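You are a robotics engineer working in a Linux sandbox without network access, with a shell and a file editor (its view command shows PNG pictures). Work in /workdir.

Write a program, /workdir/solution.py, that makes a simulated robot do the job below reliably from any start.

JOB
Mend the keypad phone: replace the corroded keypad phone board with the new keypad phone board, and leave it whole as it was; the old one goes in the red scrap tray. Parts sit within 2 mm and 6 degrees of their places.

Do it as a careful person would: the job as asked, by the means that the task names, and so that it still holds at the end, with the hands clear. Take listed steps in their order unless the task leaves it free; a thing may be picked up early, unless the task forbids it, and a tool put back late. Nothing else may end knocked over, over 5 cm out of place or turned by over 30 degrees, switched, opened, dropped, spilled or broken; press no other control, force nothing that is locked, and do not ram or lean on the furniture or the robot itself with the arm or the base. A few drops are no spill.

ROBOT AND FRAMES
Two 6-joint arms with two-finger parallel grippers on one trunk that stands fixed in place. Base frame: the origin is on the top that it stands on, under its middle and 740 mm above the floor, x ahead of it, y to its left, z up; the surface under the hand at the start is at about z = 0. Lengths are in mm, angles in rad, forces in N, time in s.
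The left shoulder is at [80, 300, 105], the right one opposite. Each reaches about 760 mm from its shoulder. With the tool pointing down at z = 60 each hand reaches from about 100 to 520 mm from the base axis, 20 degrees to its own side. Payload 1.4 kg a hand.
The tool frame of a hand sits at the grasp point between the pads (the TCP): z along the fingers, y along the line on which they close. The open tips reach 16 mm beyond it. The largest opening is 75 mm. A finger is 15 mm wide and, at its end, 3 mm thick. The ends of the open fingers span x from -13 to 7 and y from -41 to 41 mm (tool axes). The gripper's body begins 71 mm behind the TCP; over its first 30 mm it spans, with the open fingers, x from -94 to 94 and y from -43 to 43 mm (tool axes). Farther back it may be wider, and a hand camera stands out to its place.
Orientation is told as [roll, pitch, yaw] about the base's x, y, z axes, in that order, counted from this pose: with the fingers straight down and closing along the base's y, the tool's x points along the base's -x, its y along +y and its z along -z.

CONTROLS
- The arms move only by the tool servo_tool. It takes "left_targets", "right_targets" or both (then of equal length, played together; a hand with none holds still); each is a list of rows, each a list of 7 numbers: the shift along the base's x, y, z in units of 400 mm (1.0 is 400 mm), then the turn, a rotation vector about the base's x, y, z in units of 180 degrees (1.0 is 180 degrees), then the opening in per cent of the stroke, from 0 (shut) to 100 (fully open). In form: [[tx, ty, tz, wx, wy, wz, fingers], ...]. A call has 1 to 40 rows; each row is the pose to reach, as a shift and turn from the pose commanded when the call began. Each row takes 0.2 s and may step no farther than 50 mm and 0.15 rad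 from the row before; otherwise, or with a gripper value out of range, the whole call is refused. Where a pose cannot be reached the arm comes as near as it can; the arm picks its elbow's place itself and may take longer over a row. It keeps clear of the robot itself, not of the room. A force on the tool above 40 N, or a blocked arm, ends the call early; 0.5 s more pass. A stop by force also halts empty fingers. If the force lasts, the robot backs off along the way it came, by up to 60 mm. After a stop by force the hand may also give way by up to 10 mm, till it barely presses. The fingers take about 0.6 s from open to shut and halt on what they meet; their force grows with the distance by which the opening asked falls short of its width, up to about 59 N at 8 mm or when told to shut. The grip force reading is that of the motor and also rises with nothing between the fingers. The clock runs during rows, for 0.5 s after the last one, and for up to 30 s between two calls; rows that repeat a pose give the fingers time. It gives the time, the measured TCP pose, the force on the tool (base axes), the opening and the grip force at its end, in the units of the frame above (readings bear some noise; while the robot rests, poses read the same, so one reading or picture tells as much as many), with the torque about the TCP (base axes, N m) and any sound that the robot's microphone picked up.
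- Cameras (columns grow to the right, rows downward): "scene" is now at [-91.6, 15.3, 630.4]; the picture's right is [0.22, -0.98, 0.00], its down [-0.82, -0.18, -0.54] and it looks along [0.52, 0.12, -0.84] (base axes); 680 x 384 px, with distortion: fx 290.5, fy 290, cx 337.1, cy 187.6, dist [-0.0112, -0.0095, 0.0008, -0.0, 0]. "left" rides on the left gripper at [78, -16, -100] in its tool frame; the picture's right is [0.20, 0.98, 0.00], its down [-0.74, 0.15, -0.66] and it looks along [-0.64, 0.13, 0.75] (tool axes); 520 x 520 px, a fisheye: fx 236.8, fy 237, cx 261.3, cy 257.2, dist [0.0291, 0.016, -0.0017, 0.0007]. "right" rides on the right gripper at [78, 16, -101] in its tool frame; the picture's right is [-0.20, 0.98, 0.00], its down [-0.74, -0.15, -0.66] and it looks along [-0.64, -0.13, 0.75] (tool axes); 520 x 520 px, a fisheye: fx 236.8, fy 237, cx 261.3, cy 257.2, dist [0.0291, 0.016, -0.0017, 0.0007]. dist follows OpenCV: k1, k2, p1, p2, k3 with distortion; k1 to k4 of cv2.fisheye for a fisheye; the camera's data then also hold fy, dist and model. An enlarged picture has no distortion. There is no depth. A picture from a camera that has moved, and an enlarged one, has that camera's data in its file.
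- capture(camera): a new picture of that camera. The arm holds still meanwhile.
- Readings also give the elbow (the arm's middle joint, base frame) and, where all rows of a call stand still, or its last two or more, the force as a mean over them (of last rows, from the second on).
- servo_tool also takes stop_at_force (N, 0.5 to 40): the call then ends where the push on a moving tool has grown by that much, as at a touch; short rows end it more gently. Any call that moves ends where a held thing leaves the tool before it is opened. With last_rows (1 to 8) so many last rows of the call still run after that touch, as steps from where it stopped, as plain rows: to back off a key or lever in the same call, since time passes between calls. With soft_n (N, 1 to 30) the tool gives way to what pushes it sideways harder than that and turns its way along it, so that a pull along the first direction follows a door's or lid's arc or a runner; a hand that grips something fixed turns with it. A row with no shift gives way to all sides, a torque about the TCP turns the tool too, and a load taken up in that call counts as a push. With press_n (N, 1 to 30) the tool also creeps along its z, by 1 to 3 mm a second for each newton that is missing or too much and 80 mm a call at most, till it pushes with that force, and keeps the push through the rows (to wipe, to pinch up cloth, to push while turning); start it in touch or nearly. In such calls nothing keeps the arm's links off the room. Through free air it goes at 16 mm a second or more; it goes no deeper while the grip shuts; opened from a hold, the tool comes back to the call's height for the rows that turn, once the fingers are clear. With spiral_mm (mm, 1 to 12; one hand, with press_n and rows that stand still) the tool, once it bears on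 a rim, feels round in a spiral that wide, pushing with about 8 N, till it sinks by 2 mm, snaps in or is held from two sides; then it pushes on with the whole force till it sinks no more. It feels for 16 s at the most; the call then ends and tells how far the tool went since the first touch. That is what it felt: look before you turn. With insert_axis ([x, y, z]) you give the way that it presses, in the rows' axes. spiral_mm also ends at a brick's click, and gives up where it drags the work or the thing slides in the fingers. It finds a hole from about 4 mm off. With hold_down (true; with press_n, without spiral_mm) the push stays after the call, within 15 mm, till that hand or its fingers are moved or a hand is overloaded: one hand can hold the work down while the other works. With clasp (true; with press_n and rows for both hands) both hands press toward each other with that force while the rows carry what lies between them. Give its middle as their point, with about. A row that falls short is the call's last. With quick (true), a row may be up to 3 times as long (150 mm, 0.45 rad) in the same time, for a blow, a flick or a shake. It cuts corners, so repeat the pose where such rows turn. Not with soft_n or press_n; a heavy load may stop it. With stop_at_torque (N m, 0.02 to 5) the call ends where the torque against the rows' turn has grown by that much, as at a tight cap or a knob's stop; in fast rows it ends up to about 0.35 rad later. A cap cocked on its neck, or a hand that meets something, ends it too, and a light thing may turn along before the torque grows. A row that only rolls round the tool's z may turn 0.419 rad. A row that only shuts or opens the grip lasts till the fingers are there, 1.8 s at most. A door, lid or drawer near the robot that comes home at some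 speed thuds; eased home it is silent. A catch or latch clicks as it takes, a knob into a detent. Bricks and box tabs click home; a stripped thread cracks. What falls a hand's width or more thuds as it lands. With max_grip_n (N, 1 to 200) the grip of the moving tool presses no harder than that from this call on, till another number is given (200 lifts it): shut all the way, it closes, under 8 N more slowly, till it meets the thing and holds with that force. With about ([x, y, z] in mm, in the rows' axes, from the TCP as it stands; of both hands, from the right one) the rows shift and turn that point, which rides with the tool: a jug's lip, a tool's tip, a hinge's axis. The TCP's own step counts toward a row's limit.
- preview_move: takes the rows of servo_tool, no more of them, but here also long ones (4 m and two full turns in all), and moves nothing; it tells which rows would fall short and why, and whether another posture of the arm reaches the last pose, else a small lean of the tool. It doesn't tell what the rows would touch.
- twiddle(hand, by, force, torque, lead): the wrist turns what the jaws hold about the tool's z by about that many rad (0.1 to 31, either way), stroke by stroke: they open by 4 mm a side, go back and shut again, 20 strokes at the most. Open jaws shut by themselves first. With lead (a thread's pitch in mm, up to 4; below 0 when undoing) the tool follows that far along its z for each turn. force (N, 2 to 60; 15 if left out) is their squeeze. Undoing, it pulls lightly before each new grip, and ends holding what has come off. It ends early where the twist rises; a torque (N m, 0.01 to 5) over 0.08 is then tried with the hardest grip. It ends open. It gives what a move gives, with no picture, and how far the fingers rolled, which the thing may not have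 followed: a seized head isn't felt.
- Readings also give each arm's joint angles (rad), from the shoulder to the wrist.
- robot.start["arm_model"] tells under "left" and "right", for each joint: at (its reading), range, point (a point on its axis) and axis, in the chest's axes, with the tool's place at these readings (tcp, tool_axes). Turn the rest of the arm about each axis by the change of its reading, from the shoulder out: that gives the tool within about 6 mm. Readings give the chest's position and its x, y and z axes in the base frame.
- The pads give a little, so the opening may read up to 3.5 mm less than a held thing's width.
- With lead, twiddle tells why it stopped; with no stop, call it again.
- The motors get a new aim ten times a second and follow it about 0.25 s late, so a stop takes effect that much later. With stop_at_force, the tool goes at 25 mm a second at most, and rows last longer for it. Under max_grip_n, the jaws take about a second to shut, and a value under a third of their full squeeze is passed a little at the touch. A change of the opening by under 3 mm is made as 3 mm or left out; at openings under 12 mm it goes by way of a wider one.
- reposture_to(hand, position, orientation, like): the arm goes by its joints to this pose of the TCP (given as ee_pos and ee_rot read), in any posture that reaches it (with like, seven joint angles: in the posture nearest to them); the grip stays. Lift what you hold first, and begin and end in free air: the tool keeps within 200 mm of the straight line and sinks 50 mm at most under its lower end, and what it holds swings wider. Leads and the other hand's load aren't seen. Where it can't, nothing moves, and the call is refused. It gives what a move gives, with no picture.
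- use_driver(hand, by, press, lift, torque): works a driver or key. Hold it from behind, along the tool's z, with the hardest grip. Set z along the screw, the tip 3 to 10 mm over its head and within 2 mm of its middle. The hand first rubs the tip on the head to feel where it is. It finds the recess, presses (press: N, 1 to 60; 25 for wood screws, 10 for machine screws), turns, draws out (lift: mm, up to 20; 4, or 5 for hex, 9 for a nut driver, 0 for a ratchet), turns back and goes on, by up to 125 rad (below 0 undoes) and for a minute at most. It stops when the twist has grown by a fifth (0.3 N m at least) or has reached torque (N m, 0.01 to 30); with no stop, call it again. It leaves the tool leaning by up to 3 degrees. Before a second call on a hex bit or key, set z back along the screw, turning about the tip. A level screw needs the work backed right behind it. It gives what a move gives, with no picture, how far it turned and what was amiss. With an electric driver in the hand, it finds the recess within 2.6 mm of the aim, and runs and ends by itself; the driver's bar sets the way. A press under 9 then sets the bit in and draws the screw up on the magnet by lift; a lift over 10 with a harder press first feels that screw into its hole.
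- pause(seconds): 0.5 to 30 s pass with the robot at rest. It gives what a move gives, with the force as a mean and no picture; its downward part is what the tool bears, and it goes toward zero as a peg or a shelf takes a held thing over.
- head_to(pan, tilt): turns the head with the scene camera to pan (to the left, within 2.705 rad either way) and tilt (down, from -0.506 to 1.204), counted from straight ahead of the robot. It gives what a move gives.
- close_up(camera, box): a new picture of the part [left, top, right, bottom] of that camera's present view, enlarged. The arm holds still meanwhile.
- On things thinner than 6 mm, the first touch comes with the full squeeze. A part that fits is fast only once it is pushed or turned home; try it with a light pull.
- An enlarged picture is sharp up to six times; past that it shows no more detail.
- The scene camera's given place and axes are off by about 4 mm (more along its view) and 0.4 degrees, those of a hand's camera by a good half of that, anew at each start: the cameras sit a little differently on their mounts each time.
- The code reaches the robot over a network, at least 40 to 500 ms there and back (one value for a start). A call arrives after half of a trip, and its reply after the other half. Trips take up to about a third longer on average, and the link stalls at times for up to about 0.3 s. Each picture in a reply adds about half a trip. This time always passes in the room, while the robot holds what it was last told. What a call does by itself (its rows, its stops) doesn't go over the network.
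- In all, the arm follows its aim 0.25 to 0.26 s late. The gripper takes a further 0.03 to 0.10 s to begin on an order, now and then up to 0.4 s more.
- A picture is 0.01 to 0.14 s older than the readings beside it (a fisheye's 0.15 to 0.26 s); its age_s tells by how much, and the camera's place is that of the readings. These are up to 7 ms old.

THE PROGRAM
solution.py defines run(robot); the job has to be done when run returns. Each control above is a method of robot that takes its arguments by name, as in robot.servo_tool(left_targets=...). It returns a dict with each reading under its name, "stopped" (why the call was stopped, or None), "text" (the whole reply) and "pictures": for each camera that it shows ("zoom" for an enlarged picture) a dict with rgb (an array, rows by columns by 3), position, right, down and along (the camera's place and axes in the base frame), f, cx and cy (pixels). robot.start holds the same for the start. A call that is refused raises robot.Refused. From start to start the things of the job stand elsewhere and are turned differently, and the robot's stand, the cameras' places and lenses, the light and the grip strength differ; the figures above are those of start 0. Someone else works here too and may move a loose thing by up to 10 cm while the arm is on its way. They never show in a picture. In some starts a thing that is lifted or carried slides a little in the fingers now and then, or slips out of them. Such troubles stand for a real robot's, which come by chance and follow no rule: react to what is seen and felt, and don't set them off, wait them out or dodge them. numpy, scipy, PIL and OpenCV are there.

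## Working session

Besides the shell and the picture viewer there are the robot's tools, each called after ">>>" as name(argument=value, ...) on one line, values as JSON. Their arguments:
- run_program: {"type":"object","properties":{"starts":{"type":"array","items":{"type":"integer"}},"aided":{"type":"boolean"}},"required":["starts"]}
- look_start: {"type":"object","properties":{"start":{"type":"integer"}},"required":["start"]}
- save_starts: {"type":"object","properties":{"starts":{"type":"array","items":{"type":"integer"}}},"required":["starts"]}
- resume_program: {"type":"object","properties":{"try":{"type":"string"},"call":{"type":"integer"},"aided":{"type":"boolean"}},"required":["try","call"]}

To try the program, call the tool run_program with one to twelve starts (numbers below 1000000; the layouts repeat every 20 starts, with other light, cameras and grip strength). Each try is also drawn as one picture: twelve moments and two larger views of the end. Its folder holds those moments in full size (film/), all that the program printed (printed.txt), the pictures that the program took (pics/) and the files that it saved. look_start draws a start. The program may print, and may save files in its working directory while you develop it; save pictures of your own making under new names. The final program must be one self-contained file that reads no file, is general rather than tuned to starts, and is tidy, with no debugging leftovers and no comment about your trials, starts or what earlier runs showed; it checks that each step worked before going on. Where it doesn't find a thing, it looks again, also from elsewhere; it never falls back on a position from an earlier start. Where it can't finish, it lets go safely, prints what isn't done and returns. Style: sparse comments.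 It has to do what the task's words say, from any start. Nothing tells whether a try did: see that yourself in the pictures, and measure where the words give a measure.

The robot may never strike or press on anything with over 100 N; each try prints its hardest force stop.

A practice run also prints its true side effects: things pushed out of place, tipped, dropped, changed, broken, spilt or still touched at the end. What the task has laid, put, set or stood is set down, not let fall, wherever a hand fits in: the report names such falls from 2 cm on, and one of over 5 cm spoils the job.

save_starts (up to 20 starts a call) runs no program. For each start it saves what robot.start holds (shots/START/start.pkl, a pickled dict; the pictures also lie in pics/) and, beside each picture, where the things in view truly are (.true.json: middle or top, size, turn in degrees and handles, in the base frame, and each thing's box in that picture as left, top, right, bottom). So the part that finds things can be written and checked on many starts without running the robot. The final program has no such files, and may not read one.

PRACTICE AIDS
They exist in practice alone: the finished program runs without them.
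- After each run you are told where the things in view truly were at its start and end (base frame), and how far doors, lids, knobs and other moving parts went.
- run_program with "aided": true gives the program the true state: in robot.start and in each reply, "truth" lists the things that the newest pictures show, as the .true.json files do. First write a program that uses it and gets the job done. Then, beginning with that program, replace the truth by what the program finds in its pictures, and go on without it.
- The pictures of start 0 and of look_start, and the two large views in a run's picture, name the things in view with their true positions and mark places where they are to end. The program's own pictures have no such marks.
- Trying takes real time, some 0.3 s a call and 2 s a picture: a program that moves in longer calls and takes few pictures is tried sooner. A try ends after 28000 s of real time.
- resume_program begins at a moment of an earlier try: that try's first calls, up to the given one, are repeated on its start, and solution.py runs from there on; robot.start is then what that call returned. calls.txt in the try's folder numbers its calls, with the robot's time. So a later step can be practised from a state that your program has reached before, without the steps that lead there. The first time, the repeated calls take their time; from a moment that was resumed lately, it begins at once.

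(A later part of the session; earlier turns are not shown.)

```bash
cd /workdir && ls && wc -l src/* dev/* && cat dev/mk.sh && cat src/e_job.py
```

```text
__pycache__
dev
old
pics
runs
shots
solution.py
src
start0
     138 src/a_geom.py
     173 src/b_vision.py
     181 src/c_hand.py
      90 src/d_things.py
     544 src/e_job.py
     117 dev/ba.py
       4 dev/ba1.pkl
      64 dev/base.py
     109 dev/common.py
      10 dev/dbg.py
      24 dev/e1.py
      22 dev/e10.py
      37 dev/e11.py
      12 dev/e12.py
      15 dev/e2.py
      18 dev/e3.py
      19 dev/e4.py
      30 dev/e5.py
      26 dev/e6.py
      17 dev/e7.py
       8 dev/e8.py
      12 dev/e9.py
   30232 dev/fing.pkl
       9 dev/fing2.pkl
      23 dev/fitpar.py
      41 dev/geo.py
      14 dev/good8.pkl
      75 dev/hand0.py
      76 dev/hook.py
      24 dev/kin.py
      20 dev/lib.py
       3 dev/mk.sh
      35 dev/models0.py
      13 dev/mont.py
      24 dev/see.py
       9 dev/show.py
      10 dev/t1.py
      10 dev/t10.py
      10 dev/t11.py
      16 dev/t2.py
      16 dev/t20.py
      13 dev/t3.py
      14 dev/t4.py
      16 dev/t5.py
      64 dev/t6.py
      29 dev/t7.py
       9 dev/t8.py
       8 dev/t9.py
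       7 dev/w1.py
      15 dev/w10.py
      13 dev/w11.py
       6 dev/w2.py
       6 dev/w3.py
       8 dev/w4.py
      26 dev/w5.py
      14 dev/w6.py
      13 dev/w7.py
      11 dev/w8.py
      15 dev/w9.py
      27 dev/x1.py
      52 dev/x2.py
      30 dev/x3.py
   32726 total
cat src/a_geom.py src/b_vision.py src/c_hand.py src/d_things.py src/e_job.py > solution.py
for f in "$@"; do cat dev/$f.py >> solution.py; done
python3 -m py_compile solution.py


# ---------------------------------------------------------------- the job

BENCH_MIDDLE, BENCH_HALF = (330, 100), (220, 460)
PARK = {'left': pose((340, 400, 110), DOWN), 'right': pose((300, -400, 150), DOWN)}
EMPTY_HEIGHT, CARRY_HEIGHT = 68.0, 49.0
PULLS = 16


def levelled(T):
    return flat(*T[:3, 3], yaw_of(T))


def offset(T):
    """How far a pose is from the origin: sideways, upward, and in degrees."""
    middle = apply(T, (0, 0, SEAT))
    return norm(middle[:2]), middle[2] - SEAT, math.degrees(norm(rotvec(T)))


class Repair:
    def __init__(self, robot):
        self.robot, self.hands = robot, []
        self.hands += [Hand(robot, side, self.hands) for side in ('left', 'right')]
        self.left, self.right = self.hands
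        self.clamp, self.back, self.tray = make_clamp(), make_back(), make_tray()
        self.old, self.new = make_board('corroded board'), make_board('new board')
        self.mapped, self.shift = {}, np.zeros(3)
        self.held, self.in_hand = None, None
        self.floor, self.lean = 0.0, 0.0
        self.stack, self.braced = self.back.top, False

    def tool(self, z):
        """The left tool over a part's middle, with its fingertips at height z."""
        return pose((0, 0, z), rot((0, -self.lean, 0)) @ DOWN) @ pose((0, 0, -TIP))

    # ---- finding things

    def overview(self):
        picture = self.robot.capture(camera='scene')['pictures']['scene']
        low, high = np.subtract(BENCH_MIDDLE, BENCH_HALF), np.add(BENCH_MIDDLE, BENCH_HALF)
        shot, camera = Shot(picture), camera_pose(picture)
        uv = shot.project(apply(inv(camera), box(low[0], high[0], low[1], high[1], 0, 30)))
        window = np.r_[uv.min(0).clip(0, None), np.minimum(uv.max(0), shot.size - 1)]
        picture = self.robot.close_up(camera='scene', box=window.tolist())['pictures']['zoom']
        return Shot(picture), camera_pose(picture)

    def sight(self, thing, shot, camera, plane, half, levels=(0,)):
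        """A thing's pose by its colours, at one of some levels over a plane, or None."""
        yaws = np.radians(np.arange(-180, 180, 5) if thing in (self.old, self.new) else np.arange(-90, 90, 5))
        twin = self.left.seen.get({self.old: self.new, self.new: self.old}.get(thing))
        best, found = 0.45, None
        for z in levels:
            view = TopView(shot, inv(plane) @ camera, (0, 0), half, z + thing.top)
            for score, x, y, yaw in view.matches(thing.pattern, yaws, norm(thing.half) + 12):
                T, score = plane @ flat(x, y, z, yaw), score - 0.003 * abs(z)
                if score > best and (twin is None or norm(twin[:2, 3] - T[:2, 3]) > 40):
                    best, found = score, T
        return found

    def survey(self, *things):
        """Looks for things with the head's camera; tells whether all were found."""
        shot, camera = self.overview()
        found = 0
        for thing in things:
            z = MAT + 5 - thing.bottom if isinstance(thing, Part) else 0.0
            T = self.sight(thing, shot, camera, flat(*BENCH_MIDDLE, z), BENCH_HALF)
            if T is not None:
                self.mapped[thing], self.left.seen[thing] = T, pose(self.shift) @ T
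                found += 1
        return found == len(things)

    def glance(self, hand, thing, around):
        """Looks for a thing in the hand camera's wide view, around a pose."""
        shot = Shot(self.robot.capture(camera=hand.side)['pictures'][hand.side])
        if self.held and hand is self.left:
            shot.block(apply(inv(hand.mount) @ self.in_hand, self.held.body(4)))
        T = self.sight(thing, shot, hand.read @ hand.mount, pose(around[:3, 3], hand.slope), (180, 180),
                       levels=range(-18, 31, 6))
        if T is not None:
            hand.seen[thing] = T
        return T is not None

    def measure(self, hand, *things, rough=False):
        """Fits things in one enlarged picture, from where they were last seen."""
        held = self.held if hand is self.left else None
        if held:
            self.check_grip()
            hand.seen[held] = hand.read @ self.in_hand
        bodies = {thing: apply(hand.in_camera(hand.seen[thing]), thing.body(14 if rough else 3)) for thing in things}
        shot = hand.shoot(np.vstack(list(bodies.values())))
        for thing in sorted(things, key=lambda thing: thing is not held):
            before, in_front = hand.seen[thing], []
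            if thing is self.clamp:
                in_front.append(box(-53.8, 53.8, -23.3, 23.3, PLATE, self.stack))
            if held and thing is not held:
                in_front.append(apply(inv(before) @ hand.seen[held], held.body(1.5)))
            hints = hand.in_camera(before), rough, [faces_of(solid) for solid in in_front]
            fit = thing.locate(shot, *hints)
            if fit.share < 0.85 and isinstance(thing, Part) and len(things) > 1:
                fit = max(fit, thing.locate(hand.shoot(bodies[thing]), *hints), key=lambda fit: fit.share)
            T = hand.read @ hand.mount @ fit.T
            expected = not rough and max(map(abs, offset(inv(before) @ T))) < 4
            tipped = not isinstance(thing, Part) and tilt_of(pose(axes=hand.slope.T) @ T) > 10
            if fit.share < (0.62 if expected else 0.76) or fit.count < 60 or tipped:
                raise Setback(f'the {thing.name} is not where it was')
            hand.seen[thing] = T
            if thing is held:
                self.in_hand = hand.mount @ fit.T
            if thing is self.clamp:
                hand.slope = T[:3, :3] @ rot((0, 0, -yaw_of(T)))

    def move_to(self, goal):
        """Takes the left hand across the bench; what it holds stays low."""
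        sag = self.left.sag[2]
        self.left.travel(lifted(goal, sag), self.floor + sag + (CARRY_HEIGHT if self.held else EMPTY_HEIGHT))
        self.check_grip()

    def hover(self, T, shift=(0, 0, 0)):
        height = self.floor + (CARRY_HEIGHT if self.held else EMPTY_HEIGHT)
        yaw = float(np.clip(wrap(yaw_of(T)), -1.0, 1.0))
        over = flat(*T[:2, 3], height, yaw) @ flat(*shift[:2], 0, shift[2])
        self.move_to(self.left.leaning(over @ self.tool(0)))

    def search(self, thing):
        """Looks all over the bench: from the head, then with the arm aside, then with the hand's camera."""
        if self.survey(thing):
            return
        self.hover(PARK['left'])
        if self.survey(thing):
            return
        for y in (420, 240, 60, -100):
            T = flat(320, y, self.floor + MAT - thing.bottom)
            self.hover(T)
            if self.glance(self.left, thing, T):
                return
        raise Trouble(f'the {thing.name} is nowhere to be seen')

    def find(self, thing):
        """Brings the left hand over a thing, wherever it has got to, and measures it."""
        hand = self.left
        shifts = [(0, 0, 0), (0, 0, 0), (15, 20, 0.3), (15, -20, -0.3), (-20, 0, 0)]
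        lost = thing not in hand.seen
        for attempt, shift in enumerate(2 * shifts):
            if lost or attempt == len(shifts):
                self.search(thing)
            before = hand.seen[thing]
            self.hover(before, np.add(shift, (0, 70 if self.held else 0, 0)))
            lost = not self.glance(hand, thing, before)
            if not lost and norm(hand.seen[thing][:2, 3] - before[:2, 3]) < 35:
                try:
                    return self.measure(hand, thing, rough=True)
                except Setback:
                    self.check_grip()
        raise Trouble(f'the {thing.name} cannot be made out')

    def find_clamp(self):
        """Also takes the table's height from the clamp, and the lean that reaches all of it."""
        self.find(self.clamp)
        clamp = self.left.seen[self.clamp]
        self.floor = clamp[2, 3]
        shift = clamp[:3, 3] - self.mapped.get(self.clamp, pose())[:3, 3]
        if norm(shift) < 35 and not self.shift.any():
            self.shift = shift
            for thing in self.mapped.keys() - {self.clamp}:
                self.left.seen[thing] = pose(shift) @ self.mapped[thing]
        if not self.held:
            for self.lean in np.radians([0, 4, 8, 12, 16]):
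                if self.left.reaches(clamp @ self.tool(80)):
                    break

    def free_spot(self):
        """A clear place on the mat for the back, near the clamp."""
        view = TopView(*self.overview(), BENCH_MIDDLE, BENCH_HALF, MAT)
        free = cv2.medianBlur((view.tones['mat'] > 0.5).astype(np.uint8), 5)
        for thing, T in self.left.seen.items():
            if thing in (self.clamp, self.tray, self.new):
                corners = (apply(T, thing.body())[:, :2] - self.shift[:2] - view.corner) / view.CELL
                cv2.fillConvexPoly(free, cv2.convexHull(corners.astype(np.int32)), 0)
        room = cv2.distanceTransform(np.pad(free, 1), cv2.DIST_L2, 5)[1:-1, 1:-1] * view.CELL
        clamp, options = self.left.seen[self.clamp], []
        for yaw in (-0.6, -0.3, 0.0, 0.3, 0.6):
            cover = view.stamp([(-54, 54, -24, 24), (-15, 35, -40, 40)], yaw, 70) > 0
            clearance = cv2.erode(room, cover.astype(np.uint8))
            for j, i in np.argwhere(clearance[::4, ::4] > 10) * 4:
                place = view.corner + view.CELL * np.array([i, j]) + self.shift[:2]
                cost = norm(place - clamp[:2, 3]) - 10 * min(clearance[j, i], 32) + 30 * abs(yaw)
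                options.append((cost, *place, yaw))
        for _, x, y, yaw in sorted(options):
            T = pose((x, y, self.floor), clamp[:3, :3] @ rot((0, 0, yaw - yaw_of(clamp))))
            if (norm(T[:2, 3] - self.left.model['point'][0][:2]) > 200
                    and self.left.reaches(T @ self.tool(EMPTY_HEIGHT), 0.1)):
                return lifted(T, MAT - SEAT)
        raise Trouble('there is no room on the mat')

    # ---- handling parts

    def check_grip(self):
        if self.held and abs(self.left.opening - self.held.width + 0.5) > 4:
            part, self.held = self.held, None
            self.left.seen[part] = levelled(self.left.read @ self.in_hand)
            self.left.seen[part][2, 3] = self.floor + MAT + 6 - SEAT
            raise Setback(f'the {part.name} slipped out of the fingers')

    def grasp(self, part, *nearby):
        hand = self.left
        hand.grip = part.width + 9
        for z, within in ((part.top + 14, 1.5), (part.top + 4, 0.8), *[(part.bite, 0.5)] * 3):
            hand.settle(hand.seen[part] @ self.tool(z), within)
            self.measure(hand, part, *nearby)
            miss = gap(hand.seen[part] @ self.tool(part.bite), hand.read)
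            if abs(miss[2]) < 0.6 and max(abs(miss) * EVEN) < 1.5:
                break
        hand.jaws(0, rest=8, max_grip_n=part.force)
        self.held, self.in_hand = part, inv(hand.read) @ hand.seen[part]
        self.check_grip()

    def raise_by(self, height, pace=3):
        self.left.go(lifted(self.left.aim, height), pace)
        self.check_grip()

    def take(self, part):
        self.grasp(part)
        self.raise_by(16)
        self.measure(self.left, part)

    def fetch(self, part):
        """Makes sure that the left hand holds the part, and knows how."""
        if self.held is part:
            self.measure(self.left, part)
        else:
            self.find(part)
            self.take(part)

    def release(self, room=9):
        part, self.held = self.held, None
        self.left.seen[part] = self.left.read @ self.in_hand
        self.left.jaws(part.width + room, rest=5)
        self.left.go(self.left.aim @ pose((0, 0, -28)), pace=5)

    def set_down(self, goal, room=9):
        """Lowers the held part toward a pose of the tool until it bears, and lets it go."""
        hand = self.left
        hand.settle(lifted(goal, 14), 2.0)
        lag = hand.read[2, 3] - hand.aim[2, 3]
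        for _ in range(10):
            self.raise_by(-4, pace=2)
            if hand.read[2, 3] - hand.aim[2, 3] > lag + 5:
                break
        self.release(room)

    def place_of(self, part):
        """A part's pose relative to its place in the clamp, as last seen."""
        return inv(self.left.seen[self.clamp]) @ self.left.seen[part]

    def is_home(self, part, slack=1.0):
        aside, above, degrees = offset(self.place_of(part))
        return max(aside, abs(above), degrees / 1.5) < slack

    def over_place(self, height, sideways=0.0):
        """The tool's pose that holds the part at this height over its place."""
        return self.left.seen[self.clamp] @ flat(0, sideways, height) @ inv(self.in_hand)

    def line_up(self, height, within):
        for _ in range(4):
            self.left.settle(self.over_place(height), within)
            self.measure(self.left, self.clamp, self.held)
            aside, above, degrees = offset(flat(0, 0, -height) @ self.place_of(self.held))
            if max(aside, abs(above) / 2, degrees) < within:
                return

    def carry_to_clamp(self):
        self.move_to(self.over_place(CARRY_HEIGHT - SEAT))
        self.measure(self.left, self.clamp, self.held)

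    def press(self, touch, force):
        """Presses straight down from a pose that just touches, and eases off again."""
        hand = self.left
        with suppress(Stop):
            hand.go(hand.bent(touch, (0, 0, -force)), pace=8)
        hand.go(touch, pace=10)

    def seat_back(self):
        """Lets the guides lead the held back into its place, and presses it home."""
        hand = self.left
        self.line_up(19, 1.5)
        self.line_up(12.5, 1.0)
        touch = moved(hand.aim, gap(self.over_place(-2), hand.read))
        firm = hand.bent(touch, (0, 0, -6))
        hand.play(hand.path(touch, 1.5) + hand.shake(touch, 1, 6) + hand.path(firm, 3, touch) + hand.shake(firm))
        self.measure(hand, self.clamp, self.back)
        if not self.is_home(self.back, slack=4.5):
            raise Setback('the back has not gone between the guides')
        self.press(touch, 28)
        self.stack = self.back.top

    def back_in_clamp(self):
        hand = self.left
        if self.held:
            return False
        hand.seen.setdefault(self.back, hand.seen[self.clamp])
        if norm(self.place_of(self.back)[:2, 3]) < 20:
            with suppress(Setback):
                self.measure(hand, self.clamp, self.back)
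                return self.is_home(self.back, slack=3.5)
        return False

    # ---- opening the phone

    def brace_pose(self, y, z):
        """The right tool slanting in from the side, with its tips at (y, z) over the clamp's plate."""
        clamp = self.right.seen[self.clamp]
        tips = apply(clamp, (-24, y, z))
        away = tips - self.right.model['point'][0]
        askew = wrap(math.atan2(away[1], away[0]) - math.pi / 2 - yaw_of(clamp))
        swivel = np.clip(min(-0.3, 0.3 * askew), askew - 0.26, askew + 1.0)
        axes = clamp[:3, :3] @ rot((0, 0, swivel)) @ rot((math.pi / 4, 0, 0)) @ DOWN
        return pose(tips, axes) @ pose((0, 0, -TIP))

    def brace(self):
        """Holds the clamp down with the right fingertips, since the clips are stronger than its weight."""
        hand = self.right
        self.move_to(PARK['left'])
        hand.seen[self.clamp] = levelled(self.left.seen[self.clamp])
        hand.seen[self.clamp][2, 3] = 0
        hand.grip = 75
        hand.travel(self.brace_pose(-40, 90), 90)
        if not self.glance(hand, self.clamp, hand.seen[self.clamp]):
            raise Setback('the right hand does not see the clamp')
        self.measure(hand, self.clamp, rough=True)
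        hand.grip = 0
        for y, z, within in ((-42, 45, 2.0), (-33, 24, 1.0)):
            hand.settle(self.brace_pose(y, z), within)
            self.measure(hand, self.clamp)
        touch = moved(hand.aim, gap(self.brace_pose(-31.5, PLATE), hand.read))
        self.braced = True
        hand.play(hand.path(touch, 2) + hand.shake(touch, 0.5, 8))
        hand.go(hand.bent(touch, (0, 0, -11)), pace=4)
        if hand.force[2] < 5:
            raise Setback('the right hand does not bear on the clamp')

    def unbrace(self):
        hand = self.right
        if self.braced:
            hand.go(self.brace_pose(-33, PLATE + 4), pace=5)
            hand.go(self.brace_pose(-44, 34), pace=5)
            self.braced = False
        if self.clamp in hand.seen:
            hand.travel(PARK['right'], 80)
            del hand.seen[self.clamp]

    def pull(self):
        """Pulls on the frame, harder and harder, until it comes up."""
        hand, start, level = self.left, self.left.aim, self.left.read[2, 3]
        for height in range(9, 58, 3):
            hand.go(lifted(start, height))
            self.check_grip()
            if hand.read[2, 3] > level + 12:
                return
        raise Setback('the frame does not let go')

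    def board_shows(self):
        """Whether a board lies open in the clamp, judged past the side of the held back."""
        hand = self.left
        self.stack = self.old.top
        self.move_to(self.over_place(CARRY_HEIGHT - SEAT, sideways=45))
        self.measure(hand, self.clamp, self.back)
        T = hand.in_camera(hand.seen[self.clamp])
        shot = hand.shoot(apply(T, self.clamp.body()))
        tones = TopView(shot, inv(T), (-26, -8), (60, 50), self.old.top).tones
        return (tones['green'] + tones['gold'])[20:30, 21:39].mean() > 0.3

    def open_phone(self):
        """Pulls frame, battery and cover off as one. If the shell comes along, it is pressed back first."""
        self.find_clamp()
        if self.back_in_clamp():
            self.brace()
            self.hover(self.left.seen[self.clamp])
            self.measure(self.left, self.clamp, self.back)
            self.grasp(self.back, self.clamp)
            self.pull()
        else:
            self.fetch(self.back)
        for _ in range(PULLS):
            if self.board_shows():
                return self.unbrace()
            self.carry_to_clamp()
            self.seat_back()
            if not self.braced:
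                raise Setback('the phone had come out of the clamp')
            self.pull()
        raise Setback('the frame stays on the shell')

    def lay_aside(self, part):
        self.fetch(part)
        spot = self.free_spot()
        self.move_to(lifted(spot @ inv(self.in_hand), 30))
        self.measure(self.left, part)
        self.set_down(spot @ inv(self.in_hand))
        self.measure(self.left, part)

    # ---- the boards

    def old_board_in_tray(self):
        hand, board = self.left, self.old
        self.measure(hand, self.tray, board)
        corners = apply(inv(hand.seen[self.tray]) @ hand.seen[board], board.body())
        return (abs(corners[:, :2]) < self.tray.half).all() and corners[:, 2].mean() < 20

    def scrap_old_board(self):
        hand, board = self.left, self.old
        hand.seen.setdefault(board, hand.seen[self.clamp])
        if not self.held:
            self.find(board)
            if norm(hand.seen[board][:2, 3] - hand.seen.get(self.tray, pose())[:2, 3]) < 50:
                if self.old_board_in_tray():
                    return
            self.take(board)
        self.find(self.tray)
        for height in (38, 26):
            tray = hand.seen[self.tray]
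            goal = hand.leaning(tray @ flat(0, 0, 8 + height - SEAT) @ inv(self.in_hand), tray[:3, 0])
            if height > 30:
                hand.settle(goal, 2.5)
                self.measure(hand, self.tray, board)
        lean = math.acos(min(1, (goal @ self.in_hand)[:3, 2] @ tray[:3, 2]))
        self.set_down(lifted(goal, 2 - height + board.half[1] * math.sin(lean)), room=7)
        hand.seen[board] = hand.seen[self.tray] @ flat(0, 0, 8 - SEAT)
        if not self.old_board_in_tray():
            raise Setback('the corroded board is not inside the tray')

    def work_onto_pins(self):
        """Rests the board lightly on the pins and shifts it until they enter its holes."""
        hand = self.left
        aim = moved(hand.aim, gap(self.over_place(-2), hand.read))
        for _ in range(8):
            hand.play(hand.path(aim, 1.0) + hand.shake(aim))
            self.measure(hand, self.clamp, self.new)
            if offset(self.place_of(self.new))[1] < 1.4:
                return
            aim = moved(aim, gap(self.over_place(0), hand.read) * (0.7, 0.7, 0, 0.5, 0.5, 0.5) - (0, 0, 0.3, 0, 0, 0))
        raise Setback('the pins do not enter the new board')

    def fit_new_board(self):
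        self.fetch(self.new)
        self.find_clamp()
        self.carry_to_clamp()
        self.line_up(14, 1.5)
        self.line_up(6, 0.9)
        self.work_onto_pins()
        self.release()
        self.measure(self.left, self.clamp, self.new)
        if not self.is_home(self.new, slack=1.7):
            raise Setback('the new board is not on its pins')

    # ---- closing the phone

    def press_cover(self, force):
        hand = self.left
        hand.grip = 0
        hand.settle(hand.seen[self.clamp] @ self.tool(self.back.top + 6), 1.5)
        hand.go(lifted(hand.aim, -7), pace=2)
        self.press(hand.aim, force)
        self.raise_by(22, pace=5)
        hand.jaws(60)
        self.measure(hand, self.clamp, self.back)

    def close_phone(self):
        hand = self.left
        if not self.back_in_clamp():
            self.fetch(self.back)
            self.find_clamp()
            self.carry_to_clamp()
            hand.snaps = 0
            self.seat_back()
            self.release()
        for force in (30, 33, 35):
            before = hand.snaps
            self.press_cover(force)
            if self.is_home(self.back) and hand.snaps == before > 0:
                return
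        if not self.is_home(self.back):
            raise Setback('the back has not snapped home')

    # ---- the whole

    def recover(self):
        """Gets both hands clear after a setback; the left keeps what it holds, unless that is in its seat."""
        hand = self.left
        if self.held is self.back:
            hand.seen[self.back] = hand.read @ self.in_hand
            if self.is_home(self.back, slack=6):
                hand.go(hand.read, pace=5)
                self.stack = self.back.top
                self.release()
        if not self.held:
            hand.jaws(max(hand.opening, 56))
        hand.go(hand.at_least(hand.aim, self.floor + (CARRY_HEIGHT if self.held else EMPTY_HEIGHT)), pace=6)
        self.unbrace()

    def attempt(self, step, tries=6):
        for left in reversed(range(tries)):
            try:
                return step()
            except (Setback, self.robot.Refused) as setback:
                if not left:
                    raise Trouble(setback)
                print(f'{setback}; trying again')
                with suppress(Setback, self.robot.Refused):
                    self.recover()

    def prepare(self):
        for hand in self.hands:
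            for _ in range(3):
                if hand.calibrate():
                    break
                hand.go(moved(hand.aim, np.array([-40.0, 20, 0, 0, 0, 0])))
        self.survey(self.clamp, self.new, self.tray)

    def withdraw(self):
        for step in (self.recover, lambda: self.held and self.lay_aside(self.held),
                     lambda: self.move_to(PARK['left'])):
            with suppress(Trouble, self.robot.Refused):
                step()

    def run(self):
        steps = [('find the things', self.prepare),
                 ('open the phone', self.open_phone),
                 ('lay its back aside', lambda: self.lay_aside(self.back)),
                 ('scrap the corroded board', self.scrap_old_board),
                 ('fit the new board', self.fit_new_board),
                 ('close the phone', self.close_phone)]
        try:
            while steps:
                self.attempt(steps[0][1])
                del steps[0]
            print('The phone is mended.')
        except Trouble as trouble:
            print(f'Stopped, as {trouble}. Not done: {", ".join(name for name, _ in steps)}.')
        self.withdraw()


def run(robot):
    Repair(robot).run()
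```

```bash
cd /workdir && cat src/c_hand.py src/d_things.py
```

```text
# ---------------------------------------------------------------- the arm

TIP = 16.0
STIFFNESS = np.array([80, 80, 80, 10, 10, 10.0])
EVEN = np.array([1, 1, 1, 80, 80, 80])


def camera_pose(picture):
    u, _, vt = np.linalg.svd(np.c_[picture['right'], picture['down'], picture['along']])
    return pose(picture['position'], u @ vt)


def finger_outline(opening):
    edges = []
    for side in (-1, 1):
        for a, b in (((4.5, 0, 14.34), (-4.5, 0, 14.34)), ((-6.83, 0, 12.84), (-18.08, 0, 0.34)),
                     ((5.46, 3.01, 12.84), (5.65, 5.09, 0.34)), ((5.46, 0.2, 14.34), (5.46, 2.2, 14.34))):
            edges.append([(x, side * (opening / 2 - 0.22 + y), z) for x, y, z in (a, b)])
    return Shape(edges, spacing=0.5)


def finger_solids(opening):
    corners = np.array([(x, y, 14.4) for x in (5.5, -5.5) for y in (-0.2, 2.8)] +
                       [(x, y, -40) for x in (8, -55) for y in (-0.2, 20)])
    return [(corners + (0, opening / 2, 0)) * (1, side, 1) for side in (-1, 1)]


class Hand:
    """One arm: read is where its motors say the tool is, aim is where it was last sent."""

    def __init__(self, robot, side, pair):
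        self.robot, self.side, self.pair = robot, side, pair
        self.seen, self.snaps = {}, 0
        self.note(robot.start)
        self.aim, self.grip = self.read.copy(), 75.0
        self.sag, self.slope = np.zeros(6), np.eye(3)
        self.model = robot.start['arm_model'][side]
        picture = robot.start['pictures'][side]
        self.mount = inv(self.read) @ camera_pose(picture)
        self.lens = (np.array([[picture['f'], 0, picture['cx']], [0, picture['fy'], picture['cy']], [0, 0, 1]]),
                     np.array(picture['dist'], float))

    def note(self, reply):
        def value(name):
            return reply.get(f'{self.side}_{name}')
        self.read = pose(value('ee_pos'), Rotation.from_euler('xyz', value('ee_rot')).as_matrix() @ DOWN)
        self.opening, self.joints = value('opening'), np.array(value('joint angles'))
        self.force = np.array(value('wrist_force'))
        self.snaps += 'snap' in str(reply.get('heard'))

    def play(self, poses, grips=None, **options):
        grips = grips or [self.grip] * len(poses)
        for first in range(0, len(poses), 40):
            part = list(zip(poses, grips))[first:first + 40]
            rows = [[*map(float, gap(T, self.aim) / np.repeat([400, math.pi], 3)),
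                     float(np.clip(grip / 0.75, 0, 100))] for T, grip in part]
            reply = self.robot.servo_tool(**{self.side + '_targets': rows}, **options)
            self.aim, self.grip = part[-1]
            for hand in self.pair:
                hand.note(reply)
            if reply.get('stopped') or 'out of reach' in reply['text']:
                for hand in self.pair:
                    hand.aim = hand.bent(hand.read, -hand.force)
                raise Stop(f'a move of the {self.side} arm was cut short')

    def path(self, goal, pace=25.0, start=None):
        start = self.aim if start is None else start
        step = gap(goal, start)
        n = max(1, math.ceil(norm(step[:3]) / pace), math.ceil(norm(step[3:]) / 0.1))
        return [moved(start, step * (k + 1) / n) for k in range(n)]

    def go(self, goal, pace=25.0):
        self.play(self.path(goal, pace) + [goal])

    def at_least(self, T, level):
        rise = level - apply(T, (0, 0, TIP))[2]
        return self.leaning(lifted(T, rise)) if rise > 1 else T

    def travel(self, goal, level):
        """Goes to the goal with the fingertips no lower than level on the way."""
        up, over = (self.at_least(T, level) for T in (self.aim, goal))
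        self.play(self.path(up, 12) + self.path(over, start=up) + self.path(goal, 12, over) + [goal])
        for _ in range(3):
            if max(abs(gap(goal, self.read)) * EVEN) < 15:
                return
            self.play([goal] * 4)
        self.aim = self.bent(self.read, -self.force)
        raise Setback(f'the {self.side} hand has not arrived')

    def jaws(self, opening, rest=3, **options):
        self.play([self.aim] * rest, [opening] * rest, **options)

    def kinematics(self, joints):
        """The tool's pose (but for a fixed offset) and the Jacobian at these joint angles."""
        T, hinges = pose((0, 0, 105)), []
        for axis, point, at, now in zip(*(self.model[k] for k in ('axis', 'point', 'at')), joints):
            if norm(axis) > 0:
                axis = np.array(axis) / norm(axis)
                hinges.append((T[:3, :3] @ axis, apply(T, point)))
                R = rot(axis * (now - at))
                T = T @ pose(point - R @ point, R)
        T = T @ pose(self.model['tcp'], np.transpose(self.model['tool_axes']))
        return T, np.array([np.r_[np.cross(axis, T[:3, 3] - point), axis] for axis, point in hinges]).T

    def reaches(self, goal, margin=0.04):
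        joints = self.joints.copy()
        for _ in range(25):
            T, J = self.kinematics(joints)
            miss = gap(goal, T)
            if max(abs(miss) * EVEN) < 0.2:
                low, high = np.transpose(self.model['range'])
                return np.minimum(joints - low, high - joints)[high > low].min() > margin
            step = np.linalg.lstsq(J, miss, rcond=None)[0]
            joints += np.insert(step * min(1, 0.3 / abs(step).max()), 2, 0)
        return False

    def leaning(self, goal, axis=None):
        """The goal, with the tool leaned outward about its tips as far as the reach needs."""
        tips = apply(goal, (0, 0, TIP))
        across = np.cross(tips - self.model['point'][0], (0, 0, 1))
        across /= norm(across)
        axis = across if axis is None else axis * np.sign(axis @ across)
        spare = pose(4 * np.cross((0, 0, 1), across) + (0, 0, 4))
        for angle in np.radians(np.arange(0, 66, 2)):
            T = pose(tips, rot(axis * angle) @ goal[:3, :3]) @ pose((0, 0, -TIP))
            if self.reaches(spare @ T):
                return T
        return goal

    def bent(self, aim, force, point=(0, 0, TIP)):
        """The aim at which the soft joints exert this force at a point of the tool."""
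        T, J = self.kinematics(self.joints)
        torque = J.T @ np.r_[force, np.cross(T[:3, :3] @ point, force)] / 1000
        return moved(aim, gap(self.kinematics(self.joints + np.insert(torque / STIFFNESS, 2, 0))[0], T))

    def shake(self, goal, size=1.0, n=14):
        """A fading swing of all joints, which takes the friction out of where they stop."""
        swing = self.kinematics(self.joints)[1] @ np.array([7, 8, 8, 10, 10, 10]) * 1e-3 * size
        return [moved(goal, swing * (1 - k / n) * (-1) ** k) for k in range(n)] + [goal]

    def settle(self, goal, within=0.5, tries=5):
        """Brings the reading to the goal, making up for sag and friction."""
        sag = self.sag
        for k in range(tries):
            aim = moved(goal, sag)
            self.play(self.path(aim)[:-1] + self.shake(aim))
            miss = gap(goal, self.read)
            sag = self.sag = ((sag + miss * (0.9 if k == 0 else 0.5)) * EVEN).clip(-12, 12) / EVEN
            if max(abs(miss) * EVEN) < within:
                break

    def in_camera(self, T):
        return inv(self.read @ self.mount) @ T

    def shoot(self, points):
        """An enlarged picture of these points, given in the camera's frame."""
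        uv = points[:, :2] / points[:, 2:]
        middle, half = (uv.max(0) + uv.min(0)) / 2, np.ptp(uv, axis=0).max() / 2

        def excess(b):
            c = cv2.fisheye.undistortPoints(np.array([[b[:2], b[2:], b[[0, 3]], b[[2, 1]]]]), *self.lens)[0]
            return np.r_[c.min(0) - middle + half, c.max(0) - middle - half]

        at = cv2.fisheye.distortPoints(middle[None, None], *self.lens)[0, 0]
        window = least_squares(excess, np.r_[at - 10, at + 10]).x.clip(0, 519)
        shot = Shot(self.robot.close_up(camera=self.side, box=window.tolist())['pictures']['zoom'])
        for finger in finger_solids(self.opening):
            shot.block(apply(inv(self.mount), finger))
        return shot

    def calibrate(self):
        """Finds the camera's true place on the gripper from the open fingers' outline."""
        shot = self.shoot(apply(inv(self.mount), box(-12, 12, -48, 48, -4, 18)))
        shot.blocked[:] = 0
        fit = search_shape(shot, finger_outline(self.opening), inv(self.mount), (2.5, 3, 0, 0),
                           tries=80, enough=0.93, slack=(5, 5, 5, 0.002, 0.002, 0.002))
        if fit.share > 0.85:
            self.mount = inv(fit.T)
        return fit.share > 0.85


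# ---------------------------------------------------------------- the things
# Phone parts are described as they sit in the clamp: x runs from the label to the lens,
# and z counts from the table, with the mat's top at MAT.

MAT, PLATE, SEAT, GUIDES = 4.0, 18.0, 22.2, 31.0


class Thing:
    """Edges and colour pattern of a thing, and the box that it fills."""

    def __init__(self, name, shape, pattern, size, bottom, top, outline=None):
        self.name, self.shape, self.pattern, self.outline = name, shape, pattern, outline
        self.half, self.bottom, self.top = np.array(size) / 2, bottom, top

    def body(self, margin=0.0):
        x, y = self.half + margin
        return box(-x, x, -y, y, self.bottom, self.top)

    def locate(self, shot, T, rough, others):
        """The best fit about a pose in the camera's frame; rough also tries a part end for end."""
        shot = shot.reduced(self.outline) if self.outline else shot
        best = search_shape(shot, self.shape, T, (1.2, 2, 0.02, 0.015), 25, others=others)

        def rival(start, doubt, tries):
            fit = search_shape(shot, self.shape, start, doubt, tries, others=others)
            return fit if fit.count > 1.03 * best.count else best

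        if best.share < (0.9 if rough else 0.85):
            best = rival(T, (4, 8, 0.06, 0.06), 150 if rough or best.share < 0.75 else 40)
        if rough and isinstance(self, Part):
            best = rival(best.T @ flat(0, 0, 0, math.pi), (2, 4, 0.04, 0.03), 50)
        return best


class Part(Thing):
    """A thing that is gripped across its width, with the fingertips at height bite."""

    def __init__(self, name, shape, pattern, size, top, bite, force):
        super().__init__(name, shape, pattern, size, SEAT, top)
        self.width, self.bite, self.force = size[1], bite, force


def ring(x, y, rim=8):
    return [(-x - rim, -x, -y, y), (x, x + rim, -y, y),
            (-x - rim, x + rim, -y - rim, -y), (-x - rim, x + rim, y, y + rim)]


def patch(tone, x, y):
    """A rectangle of one colour that ends at its border."""
    return [(tone, 1, [(-x, x, -y, y)]), (tone, -1, ring(x, y))]


def make_clamp():
    edges = rectangle(-75, 75, -50, 50, 17.83, 8) + rectangle(-71.53, -66.52, -30.03, 30.03, PLATE)
    solids, tops = [box(-74, 74, -49, 49, MAT, 17.9)], []
    profile = [(7.03, PLATE), (7.03, GUIDES), (2.47, GUIDES), (0, 28), (0, PLATE)]
    for mirror in ((1, 1, 1), (1, -1, 1), (-1, 1, 1), (-1, -1, 1)):
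        end = np.array([[(54.33 + d, y, z) for d, z in profile] for y in (10.78, 30.84)]) * mirror
        side = np.array([[(x, 23.8 + d, z) for d, z in profile] for x in (41.3, 54.36)]) * mirror
        for a, b in (end, side):
            edges += [(a[i], b[i]) for i in range(3)] + [(a[i - 1], a[i]) for i in range(4)]
            edges.append((b[1], b[2]))
            solids.append(np.r_[a, b])
            low, high = solids[-1].min(0), solids[-1].max(0)
            tops.append((low[0], high[0], low[1], high[1]))
        edges += [(end[1, 0], end[1, 1]), (end[1, 0], end[1, 4])]
    pattern = [('orange', 1.5, tops), ('orange', -1.5, [(-75, 75, -50, 50)])]
    return Thing('phone clamp', Shape(edges, solids), pattern, (150, 100), MAT, 28.0)


def make_board(name):
    strip = (-46, -40, -12.7, 12.7)
    edges = slab(-50, 50, -21.5, 21.5, SEAT, 23.4, 2.5) + rectangle(*strip, 23.4)
    edges += slab(-23.2, -9.2, -8, 8, 23.4, 24.4, 1) + slab(18, 40, -13, 13, 23.4, 25.6, 1)
    pattern = patch('green', 50, 21.5) + [('gold', 0.3, [strip])]
    return Part(name, Shape(edges), pattern, (100, 43), 23.4, bite=SEAT - 1.6, force=25)


def make_back():
    edges = rectangle(-54, 54, -23.5, 23.5, 32.97, 4) + circle(42, 0, 33.1, 4.46)
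    edges += [((x, -7, 33.2), (x, 7, 33.2)) for x in (17.75, 28.03)]
    return Part('back of the phone', Shape(edges), patch('blue', 54, 23.5), (108, 47), 33.0,
                bite=SEAT + 1.8, force=55)


def make_tray():
    shape = Shape(slab(-70, 70, -45, 45, 21, 23.3, 9), spacing=2.0)
    return Thing('scrap tray', shape, patch('red', 70, 45), (140, 90), MAT, 24.0, outline='red')
```

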